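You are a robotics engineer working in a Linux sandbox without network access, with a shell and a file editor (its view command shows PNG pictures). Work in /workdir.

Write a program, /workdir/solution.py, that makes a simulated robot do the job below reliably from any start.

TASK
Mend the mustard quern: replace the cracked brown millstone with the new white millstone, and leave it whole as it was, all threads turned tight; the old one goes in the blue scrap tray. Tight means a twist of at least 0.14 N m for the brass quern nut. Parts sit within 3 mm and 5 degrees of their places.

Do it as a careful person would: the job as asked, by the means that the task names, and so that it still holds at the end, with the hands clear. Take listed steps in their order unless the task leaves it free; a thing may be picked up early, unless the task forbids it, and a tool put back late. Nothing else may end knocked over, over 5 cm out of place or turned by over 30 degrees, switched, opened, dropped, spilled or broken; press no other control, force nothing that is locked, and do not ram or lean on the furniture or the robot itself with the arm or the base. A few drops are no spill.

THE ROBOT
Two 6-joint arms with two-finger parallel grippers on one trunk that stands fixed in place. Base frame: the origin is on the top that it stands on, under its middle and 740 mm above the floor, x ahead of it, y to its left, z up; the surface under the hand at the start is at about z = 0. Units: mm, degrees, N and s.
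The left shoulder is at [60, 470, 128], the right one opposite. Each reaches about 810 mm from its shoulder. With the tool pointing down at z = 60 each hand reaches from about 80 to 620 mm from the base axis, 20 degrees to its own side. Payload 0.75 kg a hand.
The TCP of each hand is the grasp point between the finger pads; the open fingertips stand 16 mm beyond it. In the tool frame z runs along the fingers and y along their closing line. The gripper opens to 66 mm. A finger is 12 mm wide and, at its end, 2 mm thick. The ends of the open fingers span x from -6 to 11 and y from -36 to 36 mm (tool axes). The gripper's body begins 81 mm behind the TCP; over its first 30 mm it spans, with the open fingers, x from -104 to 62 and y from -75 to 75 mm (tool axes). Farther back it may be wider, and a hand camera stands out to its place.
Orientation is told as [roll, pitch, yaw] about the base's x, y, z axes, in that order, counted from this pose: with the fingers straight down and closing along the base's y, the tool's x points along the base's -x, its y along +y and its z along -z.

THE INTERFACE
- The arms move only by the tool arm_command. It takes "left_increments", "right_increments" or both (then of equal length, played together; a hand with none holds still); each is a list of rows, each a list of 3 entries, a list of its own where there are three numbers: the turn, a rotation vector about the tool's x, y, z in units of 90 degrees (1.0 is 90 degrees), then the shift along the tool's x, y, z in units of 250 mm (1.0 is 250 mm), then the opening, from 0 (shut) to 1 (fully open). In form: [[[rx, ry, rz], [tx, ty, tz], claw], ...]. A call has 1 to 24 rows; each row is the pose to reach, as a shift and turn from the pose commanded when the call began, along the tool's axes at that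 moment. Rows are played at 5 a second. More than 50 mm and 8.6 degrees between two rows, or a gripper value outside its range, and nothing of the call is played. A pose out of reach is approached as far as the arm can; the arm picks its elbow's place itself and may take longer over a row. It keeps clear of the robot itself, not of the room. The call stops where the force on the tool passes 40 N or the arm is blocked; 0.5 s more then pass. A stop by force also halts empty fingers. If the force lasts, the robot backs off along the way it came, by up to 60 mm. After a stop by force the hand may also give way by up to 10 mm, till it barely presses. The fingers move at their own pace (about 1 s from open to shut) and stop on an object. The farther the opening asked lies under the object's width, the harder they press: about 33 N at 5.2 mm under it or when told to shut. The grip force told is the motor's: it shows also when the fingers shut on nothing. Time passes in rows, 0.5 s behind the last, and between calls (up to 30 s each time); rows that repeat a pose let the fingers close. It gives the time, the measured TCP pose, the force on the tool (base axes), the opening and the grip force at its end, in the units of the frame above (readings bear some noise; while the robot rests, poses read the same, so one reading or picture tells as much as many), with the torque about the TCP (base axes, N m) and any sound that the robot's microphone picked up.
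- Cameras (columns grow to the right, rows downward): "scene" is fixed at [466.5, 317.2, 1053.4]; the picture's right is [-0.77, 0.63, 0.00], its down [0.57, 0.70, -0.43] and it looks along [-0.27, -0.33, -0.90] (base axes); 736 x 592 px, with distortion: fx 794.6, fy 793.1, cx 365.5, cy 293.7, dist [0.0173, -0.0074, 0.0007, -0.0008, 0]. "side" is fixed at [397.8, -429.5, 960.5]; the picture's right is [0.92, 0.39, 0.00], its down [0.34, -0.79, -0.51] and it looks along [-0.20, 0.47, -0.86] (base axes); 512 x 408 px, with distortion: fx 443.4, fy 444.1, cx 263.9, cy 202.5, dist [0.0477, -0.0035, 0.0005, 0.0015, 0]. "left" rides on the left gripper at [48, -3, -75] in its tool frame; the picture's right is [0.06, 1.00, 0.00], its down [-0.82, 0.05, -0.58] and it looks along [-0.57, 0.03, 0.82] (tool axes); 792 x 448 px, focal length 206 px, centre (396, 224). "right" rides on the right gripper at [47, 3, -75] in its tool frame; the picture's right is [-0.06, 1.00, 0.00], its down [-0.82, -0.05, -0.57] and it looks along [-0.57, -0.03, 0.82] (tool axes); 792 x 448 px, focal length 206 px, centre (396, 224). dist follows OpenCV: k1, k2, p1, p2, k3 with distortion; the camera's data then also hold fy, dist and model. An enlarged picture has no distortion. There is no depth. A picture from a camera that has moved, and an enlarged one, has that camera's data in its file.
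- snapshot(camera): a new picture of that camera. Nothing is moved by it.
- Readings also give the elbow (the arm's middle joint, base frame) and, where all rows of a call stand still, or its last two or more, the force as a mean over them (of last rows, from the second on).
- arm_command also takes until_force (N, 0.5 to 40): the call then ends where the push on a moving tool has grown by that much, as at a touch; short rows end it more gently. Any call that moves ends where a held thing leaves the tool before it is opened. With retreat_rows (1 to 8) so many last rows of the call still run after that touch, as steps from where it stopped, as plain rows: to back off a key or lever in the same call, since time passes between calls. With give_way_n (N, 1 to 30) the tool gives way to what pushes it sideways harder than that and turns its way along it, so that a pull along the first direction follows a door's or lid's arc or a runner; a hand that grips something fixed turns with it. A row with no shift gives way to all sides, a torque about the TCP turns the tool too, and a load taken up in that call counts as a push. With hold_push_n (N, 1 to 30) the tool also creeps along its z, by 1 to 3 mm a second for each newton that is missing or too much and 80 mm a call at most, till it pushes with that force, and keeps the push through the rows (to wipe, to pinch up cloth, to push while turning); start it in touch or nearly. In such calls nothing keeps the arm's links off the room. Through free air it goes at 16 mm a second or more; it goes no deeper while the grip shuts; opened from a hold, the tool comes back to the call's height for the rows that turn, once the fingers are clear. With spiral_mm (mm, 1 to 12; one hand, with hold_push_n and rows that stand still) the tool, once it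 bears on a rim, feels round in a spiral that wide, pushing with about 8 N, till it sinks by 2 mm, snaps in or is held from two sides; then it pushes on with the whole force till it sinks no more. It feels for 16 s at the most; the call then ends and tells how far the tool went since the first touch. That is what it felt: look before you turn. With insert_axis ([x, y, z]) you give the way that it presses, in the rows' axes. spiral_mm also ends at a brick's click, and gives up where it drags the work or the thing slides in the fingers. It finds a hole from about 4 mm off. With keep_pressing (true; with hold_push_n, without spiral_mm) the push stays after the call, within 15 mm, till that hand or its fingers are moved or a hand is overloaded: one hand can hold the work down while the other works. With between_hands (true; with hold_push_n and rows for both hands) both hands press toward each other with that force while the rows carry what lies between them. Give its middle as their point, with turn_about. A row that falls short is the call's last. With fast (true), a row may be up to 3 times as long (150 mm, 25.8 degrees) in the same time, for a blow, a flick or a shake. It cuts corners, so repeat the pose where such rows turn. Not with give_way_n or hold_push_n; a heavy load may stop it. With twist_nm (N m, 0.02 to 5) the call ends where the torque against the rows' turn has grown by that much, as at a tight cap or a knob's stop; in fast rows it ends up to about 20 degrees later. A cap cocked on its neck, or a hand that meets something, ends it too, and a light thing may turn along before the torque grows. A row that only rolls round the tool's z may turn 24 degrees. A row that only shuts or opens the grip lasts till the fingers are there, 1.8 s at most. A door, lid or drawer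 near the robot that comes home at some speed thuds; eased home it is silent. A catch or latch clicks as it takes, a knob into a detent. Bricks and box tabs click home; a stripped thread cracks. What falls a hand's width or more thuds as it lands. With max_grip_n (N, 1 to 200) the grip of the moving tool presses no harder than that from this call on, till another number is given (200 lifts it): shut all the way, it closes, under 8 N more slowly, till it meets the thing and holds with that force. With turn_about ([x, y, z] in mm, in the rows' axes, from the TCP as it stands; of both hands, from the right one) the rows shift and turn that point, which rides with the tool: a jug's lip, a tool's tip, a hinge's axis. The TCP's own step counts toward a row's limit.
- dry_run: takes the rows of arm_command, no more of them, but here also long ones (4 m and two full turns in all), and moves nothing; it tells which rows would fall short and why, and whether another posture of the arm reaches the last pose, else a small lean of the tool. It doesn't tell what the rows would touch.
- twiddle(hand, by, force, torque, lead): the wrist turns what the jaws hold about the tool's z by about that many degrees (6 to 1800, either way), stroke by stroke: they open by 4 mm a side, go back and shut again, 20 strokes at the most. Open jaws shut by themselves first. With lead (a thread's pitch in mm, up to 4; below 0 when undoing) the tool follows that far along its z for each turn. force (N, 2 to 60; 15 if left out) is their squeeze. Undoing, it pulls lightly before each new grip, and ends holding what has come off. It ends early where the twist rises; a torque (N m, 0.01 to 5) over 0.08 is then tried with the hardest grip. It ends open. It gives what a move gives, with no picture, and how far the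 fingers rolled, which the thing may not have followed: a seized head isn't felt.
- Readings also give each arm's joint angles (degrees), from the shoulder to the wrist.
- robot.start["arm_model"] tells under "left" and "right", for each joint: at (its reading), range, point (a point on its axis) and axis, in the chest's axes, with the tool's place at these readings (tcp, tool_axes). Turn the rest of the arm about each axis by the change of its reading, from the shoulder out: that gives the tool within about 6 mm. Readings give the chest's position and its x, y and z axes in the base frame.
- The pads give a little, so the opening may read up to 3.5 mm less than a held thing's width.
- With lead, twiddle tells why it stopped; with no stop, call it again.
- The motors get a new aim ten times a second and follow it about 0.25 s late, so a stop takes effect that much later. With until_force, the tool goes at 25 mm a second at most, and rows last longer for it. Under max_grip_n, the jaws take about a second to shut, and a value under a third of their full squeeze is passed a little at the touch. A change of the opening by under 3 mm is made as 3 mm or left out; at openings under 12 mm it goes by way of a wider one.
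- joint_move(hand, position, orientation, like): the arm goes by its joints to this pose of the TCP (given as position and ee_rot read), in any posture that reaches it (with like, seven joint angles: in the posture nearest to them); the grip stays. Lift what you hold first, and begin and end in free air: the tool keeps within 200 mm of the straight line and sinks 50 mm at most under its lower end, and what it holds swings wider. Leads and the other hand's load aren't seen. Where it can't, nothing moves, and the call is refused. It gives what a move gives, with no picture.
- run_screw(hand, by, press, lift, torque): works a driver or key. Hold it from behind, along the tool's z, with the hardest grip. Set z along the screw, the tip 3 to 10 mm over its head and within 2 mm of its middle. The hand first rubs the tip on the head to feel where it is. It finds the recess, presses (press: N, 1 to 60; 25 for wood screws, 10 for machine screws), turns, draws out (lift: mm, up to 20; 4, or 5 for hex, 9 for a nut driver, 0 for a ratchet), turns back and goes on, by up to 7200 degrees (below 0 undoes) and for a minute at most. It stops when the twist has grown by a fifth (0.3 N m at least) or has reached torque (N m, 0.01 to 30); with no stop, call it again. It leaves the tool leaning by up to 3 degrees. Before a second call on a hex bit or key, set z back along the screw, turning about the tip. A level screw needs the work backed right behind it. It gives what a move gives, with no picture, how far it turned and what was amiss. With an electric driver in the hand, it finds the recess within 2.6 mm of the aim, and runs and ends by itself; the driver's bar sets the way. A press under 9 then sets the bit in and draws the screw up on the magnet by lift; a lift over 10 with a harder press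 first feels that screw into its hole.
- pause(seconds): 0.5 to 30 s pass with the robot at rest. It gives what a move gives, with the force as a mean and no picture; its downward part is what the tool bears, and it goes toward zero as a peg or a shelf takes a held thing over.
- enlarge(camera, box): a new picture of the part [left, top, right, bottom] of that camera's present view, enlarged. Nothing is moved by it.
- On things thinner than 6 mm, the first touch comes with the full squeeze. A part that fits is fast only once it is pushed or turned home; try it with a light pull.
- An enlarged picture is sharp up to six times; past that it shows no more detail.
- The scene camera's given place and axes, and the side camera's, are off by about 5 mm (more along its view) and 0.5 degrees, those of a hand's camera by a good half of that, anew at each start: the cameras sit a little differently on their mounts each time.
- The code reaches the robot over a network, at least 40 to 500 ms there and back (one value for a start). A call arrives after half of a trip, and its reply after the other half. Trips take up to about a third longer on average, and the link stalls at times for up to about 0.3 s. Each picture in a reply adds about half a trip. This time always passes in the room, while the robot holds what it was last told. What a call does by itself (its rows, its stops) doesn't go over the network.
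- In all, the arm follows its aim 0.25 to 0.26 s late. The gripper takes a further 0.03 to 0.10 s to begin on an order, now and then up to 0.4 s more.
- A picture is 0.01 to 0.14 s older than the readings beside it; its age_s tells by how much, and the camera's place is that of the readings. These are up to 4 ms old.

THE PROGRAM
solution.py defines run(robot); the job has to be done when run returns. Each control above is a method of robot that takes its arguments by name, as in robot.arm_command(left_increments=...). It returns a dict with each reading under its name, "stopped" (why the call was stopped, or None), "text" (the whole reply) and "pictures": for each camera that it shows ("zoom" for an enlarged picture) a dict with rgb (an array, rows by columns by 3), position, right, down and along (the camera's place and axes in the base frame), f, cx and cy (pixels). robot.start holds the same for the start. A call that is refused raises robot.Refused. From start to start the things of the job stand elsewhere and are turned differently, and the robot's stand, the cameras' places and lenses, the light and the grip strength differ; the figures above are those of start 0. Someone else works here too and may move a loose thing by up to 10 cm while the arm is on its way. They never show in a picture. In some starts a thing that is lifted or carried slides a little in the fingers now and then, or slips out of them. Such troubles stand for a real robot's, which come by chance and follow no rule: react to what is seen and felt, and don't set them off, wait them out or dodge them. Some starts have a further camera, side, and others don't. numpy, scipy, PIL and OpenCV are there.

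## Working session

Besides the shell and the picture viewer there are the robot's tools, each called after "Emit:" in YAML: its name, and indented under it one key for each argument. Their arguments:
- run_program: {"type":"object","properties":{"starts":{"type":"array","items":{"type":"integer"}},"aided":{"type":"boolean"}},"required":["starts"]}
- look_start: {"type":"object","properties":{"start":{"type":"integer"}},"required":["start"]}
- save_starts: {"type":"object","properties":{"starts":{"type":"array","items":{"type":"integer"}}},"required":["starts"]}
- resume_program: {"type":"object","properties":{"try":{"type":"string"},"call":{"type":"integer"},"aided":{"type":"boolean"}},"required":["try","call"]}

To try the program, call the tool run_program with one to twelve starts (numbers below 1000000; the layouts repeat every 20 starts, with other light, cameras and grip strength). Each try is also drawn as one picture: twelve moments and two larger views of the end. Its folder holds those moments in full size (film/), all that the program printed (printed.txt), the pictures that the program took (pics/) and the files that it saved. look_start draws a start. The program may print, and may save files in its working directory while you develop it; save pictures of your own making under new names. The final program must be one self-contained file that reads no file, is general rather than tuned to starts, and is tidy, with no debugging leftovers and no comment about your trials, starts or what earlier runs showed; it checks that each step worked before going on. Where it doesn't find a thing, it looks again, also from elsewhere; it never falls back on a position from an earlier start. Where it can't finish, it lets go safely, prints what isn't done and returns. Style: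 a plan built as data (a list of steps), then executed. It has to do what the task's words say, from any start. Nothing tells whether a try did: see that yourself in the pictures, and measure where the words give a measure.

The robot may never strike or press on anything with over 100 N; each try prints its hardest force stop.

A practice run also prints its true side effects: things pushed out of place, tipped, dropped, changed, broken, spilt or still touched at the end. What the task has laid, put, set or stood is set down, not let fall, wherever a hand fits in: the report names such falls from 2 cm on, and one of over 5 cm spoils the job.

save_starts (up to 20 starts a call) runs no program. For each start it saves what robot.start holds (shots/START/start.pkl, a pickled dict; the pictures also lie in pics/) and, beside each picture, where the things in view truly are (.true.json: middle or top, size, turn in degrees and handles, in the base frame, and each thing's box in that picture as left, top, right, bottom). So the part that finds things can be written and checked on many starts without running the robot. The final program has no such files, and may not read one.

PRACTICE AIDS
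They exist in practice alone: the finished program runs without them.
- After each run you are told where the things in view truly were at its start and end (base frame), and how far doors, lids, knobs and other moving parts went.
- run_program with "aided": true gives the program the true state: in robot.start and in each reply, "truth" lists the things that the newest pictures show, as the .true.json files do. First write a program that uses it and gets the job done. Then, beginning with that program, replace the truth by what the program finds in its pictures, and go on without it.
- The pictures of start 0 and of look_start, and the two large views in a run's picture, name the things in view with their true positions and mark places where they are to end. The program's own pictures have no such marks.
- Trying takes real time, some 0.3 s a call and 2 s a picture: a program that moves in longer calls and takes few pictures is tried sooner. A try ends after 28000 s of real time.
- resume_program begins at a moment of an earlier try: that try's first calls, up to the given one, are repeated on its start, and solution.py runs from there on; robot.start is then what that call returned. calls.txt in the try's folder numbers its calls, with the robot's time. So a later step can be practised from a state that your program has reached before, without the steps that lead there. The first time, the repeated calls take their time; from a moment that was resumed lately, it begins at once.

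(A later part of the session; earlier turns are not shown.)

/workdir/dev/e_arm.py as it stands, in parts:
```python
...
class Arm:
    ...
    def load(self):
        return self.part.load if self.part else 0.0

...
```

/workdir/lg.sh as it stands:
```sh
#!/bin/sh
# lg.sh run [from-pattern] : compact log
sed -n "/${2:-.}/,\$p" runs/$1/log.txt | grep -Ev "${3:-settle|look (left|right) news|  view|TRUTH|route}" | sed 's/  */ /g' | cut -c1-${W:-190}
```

Emit:
run_program:
  starts: [1,2,3,4,5,6]
  aided: true

```text
start 1: the program ran to its end; ended at 615 s after 283 calls; force stops 0; side effects: none; picture: runs/021_start1/film.png
truly, at the start (base frame, mm): new white millstone middle [349.0, 152.0, 21.0], turned -33.0 degrees; yellow stone cover middle [268.0, -80.0, 73.0], turned -90.0 degrees; red hand wheel middle [268.0, -81.0, 122.0], turned -90.0 degrees; brass quern nut middle [268.0, -80.0, 133.0], turned -90.0 degrees; cracked brown millstone middle [268.0, -80.0, 69.0], turned -90.0 degrees; quern scrap top [312.0, -268.0, 4.0], turned -67.0 degrees; blue scrap tray middle [312.0, -268.0, 15.0], turned -67.0 degrees; quern leaflet middle [579.0, -53.0, 133.0], turned -99.0 degrees
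truly, at the end (base frame, mm): new white millstone middle [267.0, -80.0, 69.0], turned -30.0 degrees; yellow stone cover middle [268.0, -81.0, 73.0], turned -90.0 degrees; red hand wheel middle [268.0, -82.0, 122.0], turned -90.0 degrees; brass quern nut middle [268.0, -80.0, 133.0], turned -32.0 degrees; cracked brown millstone middle [311.0, -267.0, 25.0], turned -121.0 degrees; quern scrap top [312.0, -268.0, 4.0], turned -67.0 degrees; blue scrap tray middle [312.0, -268.0, 15.0], turned -67.0 degrees
The quern is mended.

start 2: the program ran to its end; ended at 587 s after 278 calls; force stops 0; side effects: none; picture: runs/021_start2/film.png
truly, at the start (base frame, mm): new white millstone middle [290.0, 202.0, 21.0], turned -172.0 degrees; yellow stone cover middle [218.0, 70.0, 73.0], turned -90.0 degrees; red hand wheel middle [218.0, 69.0, 122.0], turned -90.0 degrees; brass quern nut middle [218.0, 70.0, 133.0], turned -90.0 degrees; cracked brown millstone middle [218.0, 70.0, 69.0], turned -90.0 degrees; quern scrap top [185.0, -180.0, 4.0], turned -110.0 degrees; quern leaflet middle [483.0, 86.0, 133.0], turned -88.0 degrees; blue scrap tray middle [185.0, -180.0, 15.0], turned -110.0 degrees
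truly, at the end (base frame, mm): new white millstone middle [218.0, 71.0, 69.0], turned -148.0 degrees; yellow stone cover middle [218.0, 70.0, 73.0], turned -90.0 degrees; red hand wheel middle [218.0, 69.0, 122.0], turned -90.0 degrees; brass quern nut middle [218.0, 70.0, 137.0], turned -50.0 degrees; cracked brown millstone middle [181.0, -181.0, 25.0], turned -90.0 degrees; quern scrap top [185.0, -180.0, 4.0], turned -110.0 degrees; blue scrap tray middle [185.0, -180.0, 15.0], turned -110.0 degrees
turn the nut tight: the left arm cannot reach [219.  65. 152.]
turn the nut tight: the left arm cannot reach [219.  65. 152.]
turn the nut tight: the left arm cannot reach [219.  65. 152.]
turn the nut tight: the left arm cannot reach [219.  65. 152.]
Not done: turn the nut tight; take the hands away

start 3: the program ran to its end; ended at 248 s after 118 calls; force stops 2, the hardest at 56 N; side effects: none; picture: runs/021_start3/film.png
truly, at the start (base frame, mm): new white millstone middle [218.0, 174.0, 21.0], turned 178.0 degrees; yellow stone cover middle [168.0, 20.0, 73.0], turned -90.0 degrees; red hand wheel middle [168.0, 19.0, 122.0], turned -90.0 degrees; brass quern nut middle [168.0, 20.0, 133.0], turned -90.0 degrees; cracked brown millstone middle [168.0, 20.0, 69.0], turned -90.0 degrees; quern scrap top [197.0, -165.0, 4.0], turned -77.0 degrees; quern leaflet middle [444.0, -103.0, 133.0], turned -88.0 degrees; blue scrap tray middle [197.0, -165.0, 15.0], turned -77.0 degrees
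truly, at the end (base frame, mm): new white millstone middle [218.0, 174.0, 21.0], turned 178.0 degrees; yellow stone cover middle [168.0, 20.0, 73.0], turned -90.0 degrees; red hand wheel middle [168.0, 19.0, 122.0], turned -78.0 degrees; brass quern nut middle [407.0, 254.0, 7.0], turned -84.0 degrees; cracked brown millstone middle [168.0, 20.0, 69.0], turned -90.0 degrees; quern scrap top [197.0, -165.0, 4.0], turned -77.0 degrees; quern leaflet middle [444.0, -103.0, 133.0], turned -88.0 degrees; blue scrap tray middle [197.0, -165.0, 15.0], turned -77.0 degrees
lay the nut aside: the spot for the brass nut is taken
lay the nut aside: the spot for the brass nut is taken
lay the nut aside: the spot for the brass nut is taken
lay the nut aside: the spot for the brass nut is taken
Not done: lay the nut aside; take the hand wheel off; take the cover off; put the cracked millstone in the scrap tray; put the white millstone on; put the cover back; put the hand wheel back; start the nut on its thread; turn the nut tight; take the hands away

start 4: the program ran to its end; ended at 746 s after 306 calls; force stops 1, the hardest at 40 N; side effects: none; picture: runs/021_start4/film.png
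truly, at the start (base frame, mm): new white millstone middle [35.0, -167.0, 21.0], turned 101.0 degrees; yellow stone cover middle [182.0, -70.0, 73.0], turned 90.0 degrees; red hand wheel middle [182.0, -69.0, 122.0], turned 90.0 degrees; brass quern nut middle [182.0, -70.0, 133.0], turned 90.0 degrees; cracked brown millstone middle [182.0, -70.0, 69.0], turned 90.0 degrees; quern scrap top [248.0, 138.0, 4.0], turned 91.0 degrees
truly, at the end (base frame, mm): new white millstone middle [182.0, -71.0, 69.0], turned 150.0 degrees; yellow stone cover middle [182.0, -71.0, 73.0], turned 90.0 degrees; red hand wheel middle [182.0, -69.0, 122.0], turned 90.0 degrees; brass quern nut middle [182.0, -70.0, 133.0], turned 26.0 degrees; cracked brown millstone middle [249.0, 136.0, 25.0], turned 90.0 degrees; quern scrap top [248.0, 138.0, 4.0], turned 92.0 degrees; blue scrap tray middle [248.0, 138.0, 15.0], turned 92.0 degrees
take the hand wheel off: the hand wheel slipped out of the fingers
start the nut on its thread: the thread did not take the nut
start the nut on its thread: the thread did not take the nut
start the nut on its thread: the thread did not take the nut
The quern is mended.

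start 5: the program ran to its end; ended at 765 s after 371 calls; force stops 0; side effects: none; picture: runs/021_start5/film.png
truly, at the start (base frame, mm): new white millstone middle [7.0, -184.0, 21.0], turned 152.0 degrees; yellow stone cover middle [132.0, -20.0, 73.0], turned 90.0 degrees; red hand wheel middle [132.0, -19.0, 122.0], turned 90.0 degrees; brass quern nut middle [132.0, -20.0, 133.0], turned 90.0 degrees; cracked brown millstone middle [132.0, -20.0, 69.0], turned 90.0 degrees; quern scrap top [246.0, 202.0, 4.0], turned 95.0 degrees; blue scrap tray middle [246.0, 202.0, 15.0], turned 95.0 degrees
truly, at the end (base frame, mm): new white millstone middle [131.0, -20.0, 69.0], turned 157.0 degrees; yellow stone cover middle [132.0, -19.0, 73.0], turned 90.0 degrees; red hand wheel middle [132.0, -19.0, 122.0], turned 91.0 degrees; brass quern nut middle [132.0, -20.0, 133.0], turned 120.0 degrees; cracked brown millstone middle [247.0, 203.0, 25.0], turned 61.0 degrees; quern scrap top [246.0, 202.0, 4.0], turned 95.0 degrees; blue scrap tray middle [246.0, 202.0, 15.0], turned 95.0 degrees
The quern is mended.

start 6: the program ran to its end; ended at 618 s after 353 calls; force stops 0; side effects: none; picture: runs/021_start6/film.png
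truly, at the start (base frame, mm): new white millstone middle [126.0, -197.0, 21.0], turned 79.0 degrees; yellow stone cover middle [132.0, 30.0, 73.0], turned 90.0 degrees; red hand wheel middle [132.0, 31.0, 122.0], turned 90.0 degrees; brass quern nut middle [132.0, 30.0, 133.0], turned 90.0 degrees; cracked brown millstone middle [132.0, 30.0, 69.0], turned 90.0 degrees; quern scrap top [83.0, 235.0, 4.0], turned 87.0 degrees; blue scrap tray middle [83.0, 235.0, 15.0], turned 87.0 degrees
truly, at the end (base frame, mm): new white millstone middle [132.0, 29.0, 69.0], turned 30.0 degrees; yellow stone cover middle [134.0, 30.0, 73.0], turned 91.0 degrees; red hand wheel middle [132.0, 31.0, 122.0], turned 90.0 degrees; brass quern nut middle [132.0, 30.0, 139.0], turned 5.0 degrees; cracked brown millstone middle [89.0, 235.0, 25.0], turned 30.0 degrees; quern scrap top [83.0, 235.0, 4.0], turned 87.0 degrees
take the cover off: the spot for the cover is taken
take the cover off: the spot for the cover is taken
take the cover off: the spot for the cover is taken
turn the nut tight: the left arm cannot reach [123.  26. 152.]
turn the nut tight: the left arm cannot reach [123.  26. 152.]
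turn the nut tight: the left arm cannot reach [123.  26. 152.]
turn the nut tight: the left arm cannot reach [123.  26. 152.]
Not done: turn the nut tight; take the hands away
```

```bash
cd /workdir; ls runs | tail -6
```

```text
021_start1
021_start2
021_start3
021_start4
021_start5
021_start6
```

```bash
cd /workdir; echo ---2; W=220 ./lg.sh 021_start2 'start the nut' 'look (left|right) news|  view|route' | head -60; echo ---6;  W=220 ./lg.sh 021_start6 'turn the nut tight' 'look (left|right) news|  view|route' | head -20
```

```text
---2
##### start the nut on its thread
 spot brass nut [110.86 222. 0. ] 0.98
 examine brass nut [111. 221.63 -1.22] -149.96 0.81
 settle 434.4 [ 0.3 -0.94 0.33] [-0.04 -0.12 0.13] F [-1.2 -2.3 -0.6] b [-0.1 -0.04 -0.56 0.04 -0.22 0.03]
 reach brass nut [110.82 221.43 -1.81] 0.78
 settle 437.1 [-0.38 0.04 0.52] [-0.02 0.1 -0.02] F [ 0.6 -0.5 -0.8] b [-0.11 0.02 -0.55 -0.03 -0.28 0.09]
 reach brass nut [110.85 221.07 -1.91] 0.81
gripped 438.7 tool [110.53 221.38 17.2 ] w 25.1 30.5 F [-0.3 -0.4 -0.7] [0.05, 0.01, 0.01] 
 TRUTH NEW 218,71,69 y-148 t0 | COV 218,70,73 y-90 t0 | WHL 218,69,122 y-90 t0 | NUT 109,227,7 y177 t0 | OLD 181,-181,25 y-90 t0 |
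 in hand brass nut [-3.15 0.22 20.54] [ 0.63 -1.46 -0. ] 0.93
 in hand brass nut [-2.8 0.03 18.77] [ 2.96 -4.09 0.08] 0.99
 settle 454.5 [ 0.45 -0.73 -4.99] [0.38 0.1 0.16] F [ 1.4 -2.7 0.2] b [-0.08 -0.44 -0.61 0.1 -0.11 -0.04]
 settle 456.1 [-0.16 -0.54 -2.89] [ 0.35 0.22 -0.47] F [ 0.6 -2.8 -0.8] b [-0.09 -0.67 -0.55 0.07 -0.15 0.19]
 settle 457.8 [ 0.13 -0.61 -0.31] [-0.06 -0.02 0.04] F [ 0.4 -2. 0.2] b [-0.1 -0.71 -0.52 0.07 -0.11 0.16]
 settle 459.2 [ 0.01 -0.01 1.17] [-0.06 -0.02 0.03] F [ 0.7 -1.5 -1.8] b [-0.09 -0.68 -0.46 0.07 -0.17 0.14]
 settle 460.7 [-0.68 -0.01 0.27] [-0.06 -0.02 -0.06] F [ 0.8 -1.2 -0.7] b [-0.14 -0.63 -0.5 0.07 -0.15 0.14]
 settle 462.1 [ 0.24 -0.51 0. ] [-0.21 -0.02 -0.05] F [ 1.8 -3.9 1.4] b [-0.12 -0.62 -0.52 0.03 -0.04 0.19]
over 462.1 tool [218.05 63.21 158.91] w 25.1 30.3 F [ 1.8 -3.9 1.4] [0.13, 0.07, -0.04] 
 TRUTH NEW 218,71,69 y-148 t0 | COV 218,70,73 y-90 t0 | WHL 218,69,122 y-90 t0 | NUT 218,69,150 y-22 t4 | OLD 181,-181,25 y-90 t0 |
pressed 463.9 tool [218. 64.36 149.94] w 25.1 29.9 F [-0.7 2.1 -3.5] [-0.15, -0.11, 0.02] 
 TRUTH WHL 218,69,122 y-90 t0 | NUT 218,70,141 y-23 t0 |
pulled 468.8 tool [220.46 65.33 150.19] w 25.1 30.0 F [ 1.8 -1.7 -20.4] [-0.04, -0.07, 0.05] 
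 TRUTH WHL 218,69,122 y-90 t0 | NUT 218,70,140 y116 t0 |
 TRUTH NEW 218,71,69 y-148 t0 | COV 218,70,73 y-90 t0 | WHL 218,69,122 y-90 t0 | NUT 218,70,140 y115 t0 | OLD 181,-181,25 y-90 t0 |
== STATE 11 call 240
##### turn the nut tight
 settle 487.7 [0.83 0.16 1.4 ] [-0.12 0. 0.03] F [-0.2 0.6 -1.1] b [-0.11 -0.47 -0.54 0.06 -0.07 0.12]
stroke 492.8 tool [217.76 64.94 152.23] w 25.1 29.6 F [ 0.2 -1.5 2.2] [0.09, 0.12, 0.06] 
 TRUTH WHL 218,69,122 y-90 t0 | NUT 218,70,139 y-108 t0 |
 STOP 494.6 tool [218.77 64.75 152.51] w 36.1 0.1 F [ 0. 0.4 -0.9] [-0.04, 0.06, 0.03] left hand out of reach, approached as far as the arm can: row 5 (row 5: joint 6 at its end (1 is at the shoulder); short by 1.0 mm an
!!! TROUBLE the left arm cannot reach [219. 65. 152.] 
 TRUTH NEW 218,71,69 y-148 t0 | COV 218,70,73 y-90 t0 | WHL 218,69,122 y-90 t0 | NUT 218,70,139 y-108 t0 | OLD 181,-181,25 y-90 t0 |
== STATE c248 call 248
 settle 512.9 [ 0.91 -1.81 3.96] [-0.5 -0.29 -0. ] F [-0.2 0.6 -0.6] b [-0.05 -0.11 0.19 0.08 -0.2 0.2 ]
 settle 514.5 [ 0.22 -1.25 0.4 ] [-0.2 -0.02 0.04] F [-0.4 0.4 -1.3] b [-0.06 -0.16 0.31 0.05 -0.17 0.19]
stroke 519.4 tool [219.04 64.9 152.16] w 25.5 29.8 F [ 0.6 -3.1 2.9] [0.17, 0.03, 0.0] 
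 TRUTH WHL 218,69,122 y-90 t0 | NUT 218,70,139 y30 t0 |
 STOP 521.2 tool [219.16 64.22 151.98] w 36.5 0.0 F [ 1.6 -3.7 1.2] [0.08, -0.01, -0.02] left hand out of reach, approached as far as the arm can: row 5 (row 5: joint 6 at its end (1 is at the shoulder); short by 1.0 mm 
!!! TROUBLE the left arm cannot reach [219. 65. 152.] 
 TRUTH NEW 218,71,69 y-148 t0 | COV 218,70,73 y-90 t0 | WHL 218,69,122 y-90 t0 | NUT 218,70,139 y30 t0 | OLD 181,-181,25 y-90 t0 |
== STATE c257 call 257
 settle 539.4 [-1.24 0.95 0.11] [ 0.03 0.02 -0.08] F [ 0.2 1.8 -0.8] b [-0.17 0.17 -0.13 0.08 0.09 0.18]
 settle 540.8 [-0.64 0.95 0.21] [ 0.03 0.02 -0.08] F [-0.6 2.5 -0.9] b [-0.19 0.27 -0.26 0.08 0.1 0.21]
stroke 545.7 tool [217.83 64.82 152.15] w 26.2 29.8 F [ 1. -2.5 -0.1] [-0.05, 0.08, 0.04] 
 TRUTH WHL 218,69,122 y-90 t0 | NUT 218,70,138 y170 t0 |
 STOP 547.5 tool [217.5 65.43 152.4 ] w 36.5 0.1 F [-1.2 2.5 -0.4] [-0.05, 0.04, 0.01] left hand out of reach, approached as far as the arm can: row 5 (row 5: joint 6 at its end (1 is at the shoulder); short by 1.0 mm an
!!! TROUBLE the left arm cannot reach [219. 65. 152.] 
 TRUTH NEW 218,71,69 y-148 t0 | COV 218,70,73 y-90 t0 | WHL 218,69,122 y-90 t0 | NUT 218,70,138 y170 t0 | OLD 181,-181,25 y-90 t0 |
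== STATE c266 call 266
 settle 565.7 [-1.25 -0.65 -1.51] [ 0.04 0.03 -0.06] F [ 0.3 2.3 -1.5] b [-0.18 0.03 -0.02 0.07 0.1 0.15]
 settle 567.1 [-0.16 -0.45 0.08] [0.03 0.03 0.02] F [ 1.8 -2. 0.8] b [-0.2 -0.02 0.05 0.06 0.04 0.12]
stroke 572.0 tool [218.78 64.82 151.85] w 27.0 30.1 F [ 0.2 -1.6 0.5] [0.2, -0.01, 0.01] 
 TRUTH WHL 218,69,122 y-90 t0 | NUT 218,70,137 y-50 t0 |
 STOP 573.8 tool [219.68 64.64 152.03] w 35.7 0.1 F [ 1.9 -4. 0.3] [0.13, 0.11, 0.03] left hand out of reach, approached as far as the arm can: row 5 (row 5: joint 6 at its end (1 is at the shoulder); short by 1.0 mm and
!!! TROUBLE the left arm cannot reach [219. 65. 152.] 
 TRUTH NEW 218,71,69 y-148 t0 | COV 218,70,73 y-90 t0 | WHL 218,69,122 y-90 t0 | NUT 218,70,137 y-50 t0 | OLD 181,-181,25 y-90 t0 |
== STATE c275 call 275
---6
##### turn the nut tight
 settle 542.5 [ 0.11 -0.68 0.82] [-0.03 0.23 -0.08] F [-0.3 -2.3 1.1] b [-0.56 0.99 -1.53 0.8 1.68 -0.34]
stroke 545.5 tool [122.15 26.89 152.57] w 26.8 32.6 F [-0.9 1.6 0.8] [-0.11, 0.1, 0.06] 
 TRUTH WHL 132,31,122 y90 t0 | NUT 132,30,140 y-37 t0 |
!!! TROUBLE the left arm cannot reach [123. 26. 152.] 
 TRUTH NEW 132,29,69 y30 t0 | COV 134,30,73 y91 t0 | WHL 132,31,122 y90 t0 | NUT 132,30,140 y-37 t0 | OLD 89,235,25 y30 t0 |
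== STATE c325 call 325
 settle 562.0 [ 1.16 0.32 -1.52] [ 0.14 -0.17 0.12] F [-0.8 1.6 -1.4] b [-0.59 1.22 -1.61 0.94 1.81 -0.57]
 settle 563.3 [ 0.33 -1.56 1.73] [-0.28 0.13 -0.18] F [ 0.3 -2.9 1.2] b [-0.55 1.17 -1.37 0.86 1.75 -0.42]
stroke 566.3 tool [121.29 27.13 153.86] w 25.6 33.1 F [-1.4 3.8 2.1] [-0.13, 0.05, 0.04] 
 TRUTH WHL 132,31,122 y90 t0 | NUT 132,30,140 y-146 t0 |
!!! TROUBLE the left arm cannot reach [123. 26. 152.] 
 TRUTH NEW 132,29,69 y30 t0 | COV 134,30,73 y91 t0 | WHL 132,31,122 y90 t0 | NUT 132,30,140 y-146 t0 | OLD 89,235,25 y30 t0 |
== STATE c334 call 334
 settle 583.0 [ 0.67 0.16 -1.56] [ 0.27 -0.12 0.03] F [-0.8 0.4 -0.5] b [-0.57 1.17 -1.48 0.94 1.75 -0.58]
stroke 585.9 tool [122.18 26.85 150.83] w 25.0 32.9 F [-0.3 1.2 -0.4] [-0.16, -0.05, 0.06] 
 TRUTH WHL 132,31,122 y90 t0 | NUT 132,30,139 y113 t0 |
!!! TROUBLE the left arm cannot reach [123. 26. 152.] 
 TRUTH NEW 132,29,69 y30 t0 | COV 134,30,73 y91 t0 | WHL 132,31,122 y90 t0 | NUT 132,30,139 y113 t0 | OLD 89,235,25 y30 t0 |
== STATE c342 call 342
```

```bash
cd /workdir; echo ---3; W=220 ./lg.sh 021_start3 'measure the q' 'settle|look (left|right) news|route|  spot [bhcws]' | cut -c1-220 | head -120
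```

```text
---3
##### measure the quern
 view 1
 view 2
 view 3
 view 4
 knob [ 30. 150. 270.] [0.03 0.29 0.8 ]
 quern [171.91 23.4 125.52] 0.85 [171.93 23.38 90.3 ] -89.94 0.76 -145.98 74.02
 TRUTH NEW 218,174,21 y178 t0 | COV 168,20,73 y-90 t0 | WHL 168,19,122 y-90 t0 | NUT 168,20,133 y-90 t0 | OLD 168,20,69 y-90 t0 |
== STATE 2 call 19
##### unscrew the nut
 view 5
pulled 58.2 tool [170.67 21.64 145.93] w 25.1 33.4 F [ 0.8 -3.8 -16.9] [-0.23, 0.05, -0.09] 
 TRUTH WHL 168,19,122 y-78 t0 | NUT 168,20,134 y137 t0 |
pulled 69.2 tool [170.86 22.84 146.04] w 25.1 33.4 F [ 1.4 -3.1 -15.5] [-0.21, 0.01, -0.04] 
 TRUTH WHL 168,19,122 y-78 t0 | NUT 168,20,135 y4 t0 |
pulled 80.0 tool [171.16 23.14 146.14] w 25.1 32.8 F [ 1.5 -1.6 -15. ] [-0.16, -0.03, -0.06] 
 TRUTH WHL 168,19,122 y-78 t0 | NUT 168,20,136 y-131 t0 |
pulled 90.4 tool [171.06 22.94 145.64] w 25.1 32.5 F [ 0.8 -2.2 -16.3] [-0.25, 0.01, -0.04] 
 TRUTH WHL 168,19,122 y-78 t0 | NUT 168,20,136 y94 t0 |
pulled 100.8 tool [170.86 22.84 146.44] w 25.1 32.7 F [ 0.4 -2.7 -14.5] [-0.24, 0.02, -0.01] 
 TRUTH WHL 168,19,122 y-78 t0 | NUT 168,20,137 y-42 t0 |
pulled 111.7 tool [170.96 22.64 146.14] w 25.1 32.6 F [ 0.5 -3.8 -12.7] [-0.2, -0.01, -0.05] 
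 TRUTH WHL 168,19,122 y-78 t0 | NUT 168,20,138 y-177 t0 |
pulled 122.5 tool [171.16 23.65 147.14] w 25.1 33.0 F [ 0.2 0.6 -14.5] [-0.21, -0.06, -0.05] 
 TRUTH WHL 168,19,122 y-78 t0 | NUT 168,20,139 y49 t0 |
pulled 135.1 tool [171.46 24.44 145.54] w 25.1 33.0 F [ -0.8 1.6 -15.2] [-0.19, -0.08, -0.02] 
 TRUTH WHL 168,19,122 y-78 t0 | NUT 168,20,140 y-85 t0 |
pulled 145.7 tool [170.76 22.94 146.74] w 25.1 32.7 F [ -0.2 0.6 -13.4] [-0.2, 0.03, -0.04] 
 TRUTH WHL 168,19,122 y-78 t0 | NUT 168,20,140 y138 t0 |
pulled 158.2 tool [171.06 23.66 150.24] w 25.1 33.3 F [-0.7 1.8 -2.4] [-0.11, -0.06, 0.02] 
 TRUTH WHL 168,19,122 y-78 t0 | NUT 168,20,146 y4 t0 |
 view 6
 in hand brass nut [-1.99 -0.39 14.07] [-1.4 0.32 0. ] 0.88
 TRUTH NEW 218,174,21 y178 t0 | COV 168,20,73 y-90 t0 | WHL 168,19,122 y-78 t0 | NUT 168,18,172 y4 t0 | OLD 168,20,69 y-90 t0 |
== STATE 3 call 74
##### lay the nut aside
 view 7
 in hand brass nut [-1.97 -0.6 12.95] [-2.51 5.66 0.04] 0.94
 view 8
 surface table 1.0
!!! TROUBLE the spot for the brass nut is taken 
 TRUTH NEW 218,174,21 y178 t0 | COV 168,20,73 y-90 t0 | WHL 168,19,122 y-78 t0 | NUT 88,198,15 y124 t4 | OLD 168,20,69 y-90 t0 |
== STATE c83 call 83
 view 9
 in hand brass nut [-1.58 -0.21 12.24] [-0.37 -1.25 -0.01] 0.98
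 view 10
 surface table 1.0
 STOP 196.5 tool [131.01 302.04 18.05] w 24.9 33.1 F [-0.6 -0.2 1.6] [-0.15, -0.12, -0.01] stopped in row 11 (left hand): the force on the tool changed by as much as was asked; the commanded pose now lies on the row's li
 STOP 197.7 tool [131.01 301.85 17.95] w 24.9 33.5 F [ 0. -0.1 4.5] [-0.02, -0.09, 0.06] stopped in row 2 (left hand): the force on the tool changed by as much as was asked; the commanded pose now lies on the row's line,
 STOP 198.9 tool [131.1 301.75 18.05] w 24.9 33.3 F [ 0.3 -0.7 4.1] [-0.05, -0.16, 0.01] stopped in row 3 (left hand): the force on the tool passed its limit at 47 N (the readings are from after the stop); the commanded 
!!! TROUBLE the spot for the brass nut is taken 
 TRUTH NEW 218,174,21 y178 t0 | COV 168,20,73 y-90 t0 | WHL 168,19,122 y-78 t0 | NUT 128,299,15 y-145 t5 | OLD 168,20,69 y-90 t0 |
== STATE c92 call 92
 view 11
 in hand brass nut [-1.48 -0.26 11.97] [-0.43 0.39 0. ] 0.95
 view 12
 surface table 1.0
 STOP 208.0 tool [231.28 317.25 18.27] w 24.9 32.5 F [-1.9 1.1 3.8] [-0.06, -0.18, 0.05] stopped in row 9 (left hand): the force on the tool changed by as much as was asked; the commanded pose now lies on the row's line,
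 STOP 211.1 tool [231.69 317.14 18.08] w 24.9 33.0 F [-1.9 2.2 7.6] [-0.06, -0.17, -0.02] stopped in row 4 (left hand): the force on the tool passed its limit at 56 N (the readings are from after the stop); the commanded
!!! TROUBLE the spot for the brass nut is taken 
 TRUTH NEW 218,174,21 y178 t0 | COV 168,20,73 y-90 t0 | WHL 168,19,122 y-78 t0 | NUT 229,314,15 y-146 t4 | OLD 168,20,69 y-90 t0 |
== STATE c100 call 100
 view 13
 in hand brass nut [-1.74 -0.32 12.44] [-0.2 -0.03 0. ] 0.97
 view 14
 surface table 1.0
 STOP 221.6 tool [330.94 321.82 17.9 ] w 24.9 33.1 F [-0.1 0. 5.5] [0.13, -0.03, 0.01] stopped in row 10 (left hand): the force on the tool changed by as much as was asked; the commanded pose now lies on the row's line, 
!!! TROUBLE the spot for the brass nut is taken 
 TRUTH NEW 218,174,21 y178 t0 | COV 168,20,73 y-90 t0 | WHL 168,19,122 y-78 t0 | NUT 328,317,15 y-85 t4 | OLD 168,20,69 y-90 t0 |
== STATE c108 call 108
 view 15
 in hand brass nut [-1.83 -0.39 12.76] [-0.02 0.2 -0. ] 1.0
 view 16
 surface table 1.0
letting go 237.9 tool [410.59 258.96 18. ] w 24.9 32.6 F [-5.9 4.5 9.3] [0.1, -0.13, 0.05] stops so far: 2, the hardest at 56 N
 TRUTH NEW 218,174,21 y178 t0 | COV 168,20,73 y-90 t0 | WHL 168,19,122 y-78 t0 | NUT 407,254,15 y-85 t4 | OLD 168,20,69 y-90 t0 |
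```

```bash
cd /workdir; python3 - <<'E'
import pickle,numpy as np
s=pickle.load(open('shots/0/start.pkl','rb'))
for side in ('left','right'):
    m=s['arm_model'][side];print(side,np.round(m['axis'],2).tolist(),m['range'],m['at'])
E
for n in 1 2 3 4 5 6; do grep -A1 -m1 '^pulled' runs/021_start$n/log.txt | tail -1; done
echo ---6;  W=200 ./lg.sh 021_start6 'take the cover off' 'look (left|right) news|  view|route|  spot [bhcws]' | sed -n 1,60p | sed 's/TRUTH NEW[^|]*|/TRUTH/; s/| WHL.*//'
```

```text
left [[0.0, 0.0, -1.0], [0.0, 1.0, 0.0], [0.0, 0.0, 0.0], [0.0, 1.0, 0.0], [-0.98, 0.0, -0.18], [0.0, 1.0, 0.0], [0.01, -0.0, 1.0]] [[-175.0, 175.0], [-104.0, 70.0], [0.0, 0.0], [2.0, 178.0], [-175.0, 175.0], [-105.0, 126.0], [-175.0, 175.0]] [0.09, -2.91, 0.01, 82.65, -0.1, 101.08, -0.04]
right [[0.0, 0.0, 1.0], [-0.61, 0.79, 0.0], [0.0, 0.0, 0.0], [-0.61, 0.79, 0.0], [0.77, 0.6, 0.2], [-0.61, 0.79, 0.0], [-0.01, -0.01, -1.0]] [[-175.0, 175.0], [-104.0, 70.0], [0.0, 0.0], [2.0, 178.0], [-175.0, 175.0], [-105.0, 126.0], [-175.0, 175.0]] [37.82, -3.75, 0.0, 82.22, 0.11, 102.32, 37.59]
  TRUTH WHL 268,-81,122 y-90 t0 | NUT 268,-80,134 y129 t0 |
  TRUTH WHL 218,69,122 y-90 t0 | NUT 218,70,134 y107 t0 |
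  TRUTH WHL 168,19,122 y-78 t0 | NUT 168,20,134 y137 t0 |
  TRUTH WHL 182,-69,122 y90 t0 | NUT 182,-70,134 y-66 t0 |
  TRUTH WHL 132,-19,122 y90 t0 | NUT 132,-20,134 y-166 t0 |
  TRUTH WHL 132,31,122 y90 t0 | NUT 132,30,134 y-179 t0 |
---6
##### take the cover off
 examine cover [122.27 26.44 34.81] -0.0 0.99
 settle 238.1 [-0.9 -0.97 -2.57] [ 0.11 -0.02 0.07] F [ 0.2 -1.4 -0.6] b [-0.1 -0.7 -0.31 0.12 -0.26 -0. ]
 settle 239.7 [0.9 0.21 0.52] [-0.08 -0.14 0.17] F [ 0.1 0.2 -1.1] b [-0.06 -0.65 -0.34 0.18 -0.23 -0.07]
 reach cover [122.21 26.46 34.89] 0.99
 settle 242.3 [-0.44 1.62 -0.31] [ 0.25 0.01 -0.08] F [-1. 1.3 -1.5] b [-0.08 -0.58 -0.47 0.2 -0.29 -0.05]
 settle 243.7 [-0.36 0.31 -0.12] [-0.03 -0.05 -0.08] F [ 0.2 -0.3 0.2] b [-0.11 -0.54 -0.55 0.22 -0.23 -0.05]
 reach cover [122.42 26.48 34.81] 1.0
gripped 249.6 tool [124.11 25.52 106.87] w 24.5 0.0 F [-0.2 -2.3 1.1] [0.18, 0.06, 0.01] 
 TRUTH COV 132,30,73 y90 t0 
 in hand cover [ 2.3 0.04 72.57] [ 0.38 0.67 -0. ] 0.99
 in hand cover [ 2.41 0.1 72.81] [ 0.35 0.25 -0. ] 1.0
 surface table 1.0
 STOP 261.6 tool [311.06 -39.63 94.39] w 24.5 0.0 F [ 3.6 -6.1 -1. ] [0.09, 0.07, 0.0] stopped in row 4 (left hand): the force on the tool changed by as much as was asked; the commanded pose now lies 
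!!! TROUBLE the spot for the cover is taken 
 TRUTH COV 320,-40,50 y60 t2 
== STATE c165 call 165
 in hand cover [ 2.54 0.03 72.9 ] [-0.95 -0.11 -0. ] 1.0
 surface table 1.0
!!! TROUBLE the spot for the cover is taken 
 TRUTH COV 381,42,54 y60 t2 
== STATE c171 call 171
 in hand cover [ 2.64 0.04 72.95] [-0.52 0.19 0. ] 0.99
 surface table 1.0
!!! TROUBLE the spot for the cover is taken 
 TRUTH COV 401,143,48 y90 t1 
== STATE c177 call 177
 in hand cover [ 2.79 0.3 73.01] [-1.2 1. 0.01] 0.99
 surface table 1.0
letting go 294.7 tool [412.7 397.6 71.94] w 24.8 0.1 F [ 1.6 -1.4 4.3] [0.24, 0.24, 0.05] 
 TRUTH COV 420,405,38 y120 t0 
 examine cover [410.99 397.78 -0.63] 29.69 0.96
 TRUTH COV 419,405,38 y120 t0 
== STATE 6 call 187
##### put the cracked millstone in the scrap tray
 examine cracked millstone [122.17 26.12 47. ] 29.69 0.98
 examine cracked millstone [122.16 26.55 46.81] 29.51 0.99
 settle 315.7 [ 4.64 -1.81 0.9 ] [ 0.17 -1.61 0.35] F [ 0.8 -3.5 0.7] b [-0.36 0.66 -1.01 0. 1.45 -0.19]
 settle 317.2 [ 1.72 -0.46 -1.87] [ 0.18 -0.65 -0.17] F [ 0.1 -4.9 0.1] b [-0.4 0.52 -0.98 0.35 1.51 -0.24]
 reach cracked millstone [122.2 26.55 46.95] 0.96
 settle 319.5 [1.12 0.01 1.48] [-0.18 -0.66 -0.05] F [ 0.4 -4. 0.7] b [-0.47 0.64 -1.01 0.68 1.57 -0.39]
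 settle 320.9 [0.98 0.24 1.14] [-0.17 -0.06 -0.05] F [-0.2 1.8 -0.6] b [-0.41 0.73 -1.05 0.7 1.6 -0.31]
 reach cracked millstone [122.23 26.35 47.17] 0.94
gripped 322.4 tool [124.55 25.53 92.7 ] w 26.6 33.1 F [0. 1. 0.7] [-0.29, 0.11, 0.02] 
 TRUTH COV 419,405,38 y120 t0 
 in hand cracked millstone [-0.44 -0.01 50.53] [-0.47 -1.91 -0.02] 0.98
 in hand cracked millstone [-0.48 -0.1 50.31] [-0.43 -0.09 -0. ] 0.98
 surface blue 0.9997734
 surface blue 0.96840066
letting go 337.3 tool [ 80.04 230.09 53.67] w 25.7 33.0 F [-0.4 3. -5.9] [-0.12, 0.03, -0.01] 
 TRUTH COV 419,405,38 y120 t0 
 TRUTH COV 419,405,38 y120 t0 
== STATE 7 call 211
##### put the white millstone on
 examine white millstone [ 114.27 -200.19 -0.69] 19.26 0.96
 examine white millstone [ 114.18 -200.2 -0.51] 19.2 0.97
 examine white millstone [ 114.16 -200.19 -0.49] 19.2 0.99
 settle 359.9 [-1.57 -0.88 -0.48] [-0.13 -0.13 -0.08] F [-0.2 0.7 -0.4] b [-0.31 -0.46 -0.44 0.13 -0.22 -0.18]
 settle 361.3 [-0.05 0.22 -0.4 ] [0.13 0.35 0.03] F [-0.7 -1.8 -0.4] b [-0.19 -0.49 -0.45 -0.1 -0.15 0.08]
 reach white millstone [ 114.19 -200.15 -0.53] 0.99
```

```bash
cd /workdir; echo ---4;  W=200 ./lg.sh 021_start4 'take the hand wheel off' 'settle|look (left|right) news|route|  spot [bcws]' | sed -n 1,32p; W=200 ./lg.sh 021_start4 'start the nut' 'settle|look (left|right) news|route|  spot [bcws]' | sed -n 1,60p | sed 's/TRUTH.*| NUT/TRUTH NUT/; s/| OLD.*//'
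```

```text
---4
##### take the hand wheel off
 view 10
 knob [ 90. 210. 330.] [0.29 0.03 0.29]
 examine hand wheel [184.71 -61.78 88.98] 88.68 0.82
 view 11
 reach hand wheel [184.66 -61.74 89.29] 0.8
 view 12
 reach hand wheel [184.37 -61.15 89.51] 0.82
gripped 217.2 tool [183.44 -62.12 123.63] w 28.1 33.3 F [-0.9 1.2 1.3] [-0.13, 0.1, -0.01] 
 TRUTH NEW 35,-167,21 y101 t0 | COV 182,-70,73 y90 t0 | WHL 183,-69,122 y89 t0 | NUT 247,-251,7 y-98 t0 | OLD 182,-70,69 y90 t0 |
 view 13
 in hand hand wheel [-2.37 0. 34.36] [-0.85 -0.09 0. ] 0.91
 view 14
 in hand hand wheel [-2.45 0.05 34.34] [0.35 0.39 0. ] 0.88
 view 15
 surface table 1.0
 STOP 231.1 tool [ 370.2 -181.76 53.71] w 0.0 23.6 F [ 0.6 -0.2 1.2] [-0.06, 0.07, 0.02] stopped in row 6 (right hand): the held thing left the tool; the commanded pose is now the measured one stopped
!!! TROUBLE the hand wheel slipped out of the fingers 
 TRUTH NEW 35,-167,21 y101 t0 | COV 182,-70,73 y90 t0 | WHL 365,-182,32 y90 t1 | NUT 247,-251,7 y-98 t0 | OLD 182,-70,69 y90 t0 |
== STATE c100 call 100
 TRUTH NEW 35,-167,21 y101 t0 | COV 182,-70,73 y90 t0 | WHL 365,-182,32 y90 t1 | NUT 247,-251,7 y-98 t0 | OLD 182,-70,69 y90 t0 |
== STATE 5 call 100
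##### take the cover off
 view 16
 examine cover [184.31 -61.98 34.39] -0.0 1.0
 view 17
 reach cover [184.27 -61.82 34.55] 0.97
 view 18
 reach cover [184.19 -61.96 34.72] 0.96
gripped 253.9 tool [186.1 -59.38 106.78] w 24.7 0.1 F [ 0. -0.4 -0.2] [-0.11, -0.01, 0.04] 
 TRUTH NEW 35,-167,21 y101 t0 | COV 183,-70,73 y90 t0 | WHL 365,-182,32 y90 t0 | NUT 247,-251,7 y-98 t0 | OLD 182,-70,69 y90 t0 |
 view 19
##### start the nut on its thread
 view 50
 examine brass nut [ 249.41 -241.54 -1.52] -120.13 0.97
 view 51
 reach brass nut [ 249.67 -241.47 -1.96] 0.93
 view 52
 reach brass nut [ 249.96 -241.35 -1.78] 0.88
gripped 498.6 tool [ 249.74 -240.46 18.11] w 25.0 33.3 F [-0.7 -1.1 0.2] [0.03, -0.07, 0.06] 
 TRUTH NUT 247,-251,7 y-98 t0 
 view 53
 in hand brass nut [ 0.16 0.24 20.47] [-0.48 0.61 -0. ] 0.98
 view 54
 in hand brass nut [-0.18 0.08 20.01] [-0.06 4.97 -0.01] 1.0
over 518.3 tool [183.32 -62.06 159.51] w 25.0 32.7 F [ 0.7 2.5 -1. ] [-0.13, 0.0, 0.0] 
 TRUTH NUT 184,-69,149 y25 t3 
pressed 520.5 tool [183.3 -61.56 153.7 ] w 25.0 33.2 F [-0.5 2.4 4.8] [-0.21, -0.03, -0.01] 
 TRUTH NUT 184,-69,144 y25 t3 |
pulled 526.1 tool [183.53 -64.65 156.82] w 25.0 33.1 F [-0.5 -1. -3.1] [0.13, -0.07, 0.0] 
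 TRUTH NUT 182,-71,147 y164 t4 |
!!! TROUBLE the thread did not take the nut 
 TRUTH NUT 182,-71,148 y164 t4 
== STATE c231 call 231
 view 55
 in hand brass nut [-0.05 0.41 19.22] [-1.53 -6.97 -0.11] 0.98
over 550.6 tool [185.62 -61.9 158.8 ] w 25.0 33.1 F [ 1.3 1.8 -0.1] [-0.07, -0.04, 0.0] 
 TRUTH NUT 184,-69,149 y24 t3 
pressed 552.8 tool [184.99 -61.11 153.1 ] w 25.0 33.3 F [-0.3 1.6 2.7] [-0.05, 0.12, -0.01] 
 TRUTH NUT 183,-68,144 y24 t2 |
pulled 558.4 tool [186.12 -63.7 156.22] w 25.0 33.1 F [-0.7 -0.3 -2.7] [0.1, -0.1, 0.02] 
 TRUTH NUT 183,-70,147 y164 t10 |
!!! TROUBLE the thread did not take the nut 
 TRUTH NUT 183,-70,147 y164 t10 
== STATE c243 call 243
 view 56
 in hand brass nut [-0.32 0.37 19.54] [ 0.01 0.13 -0. ] 1.0
over 577.5 tool [185.22 -62.21 160.26] w 25.0 32.5 F [ 0.4 0.5 -1.3] [0.08, -0.08, 0.0] 
 TRUTH NUT 184,-69,150 y24 t3 
pressed 579.7 tool [185.41 -61.71 153. ] w 25.0 32.9 F [0.5 2. 4.9] [-0.16, 0.11, -0.01] 
 TRUTH NUT 184,-69,144 y24 t2 |
 STOP 582.1 tool [183.52 -61.82 151.9 ] w 25.0 33.0 F [1.2 0.8 0.3] [0.06, -0.05, 0.02] stopped in row 7 (right hand): the force on the tool passed its limit at 40 N (the readings are from after the s
pulled 583.5 tool [183.05 -63.21 158.89] w 25.0 33.0 F [-0.2 -2.1 -3.3] [0.1, -0.08, 0.0] stops so far: 1, the hardest at 40 N
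 TRUTH NUT 181,-72,149 y-33 t4 |
!!! TROUBLE the thread did not take the nut 
 TRUTH NUT 181,-72,150 y-33 t4 
== STATE c252 call 252
 view 57
 in hand brass nut [ 0.12 0.15 19.33] [ 1.7 1.77 -0.03] 1.0
over 597.0 tool [184.77 -62.18 159.44] w 25.0 32.9 F [-0.3 -1.8 -1.6] [0.07, -0.1, -0.01] stops so far: 1, the hardest at 40 N
 TRUTH NUT 184,-69,150 y25 t3 
pressed 599.2 tool [183.77 -62.39 150.27] w 25.2 33.3 F [-0.8 -2. 1.7] [-0.04, 0.11, -0.03] stops so far: 1, the hardest at 40 N
 TRUTH NUT 182,-70,141 y27 t0 |
pulled 604.8 tool [185.27 -62.87 149.8 ] w 25.2 32.4 F [ 0. 0.8 -22. ] [0.51, -0.22, -0.03] stops so far: 1, the hardest at 40 N
 TRUTH NUT 182,-70,140 y165 t0 |
 TRUTH NUT 182,-70,140 y165 t0 
== STATE 11 call 262
##### turn the nut tight
 view 58
stroke 633.3 tool [183.43 -62.42 151.47] w 25.2 33.2 F [1.6 1.2 1.1] [-0.01, 0.04, 0.05] stops so far: 1, the hardest at 40 N
 TRUTH NUT 182,-70,139 y-56 t0 |
stroke 644.5 tool [183.42 -62.32 148.78] w 25.2 32.7 F [-0.7 -1.1 -5.3] [0.22, 0.02, 0.03] stops so far: 1, the hardest at 40 N
```

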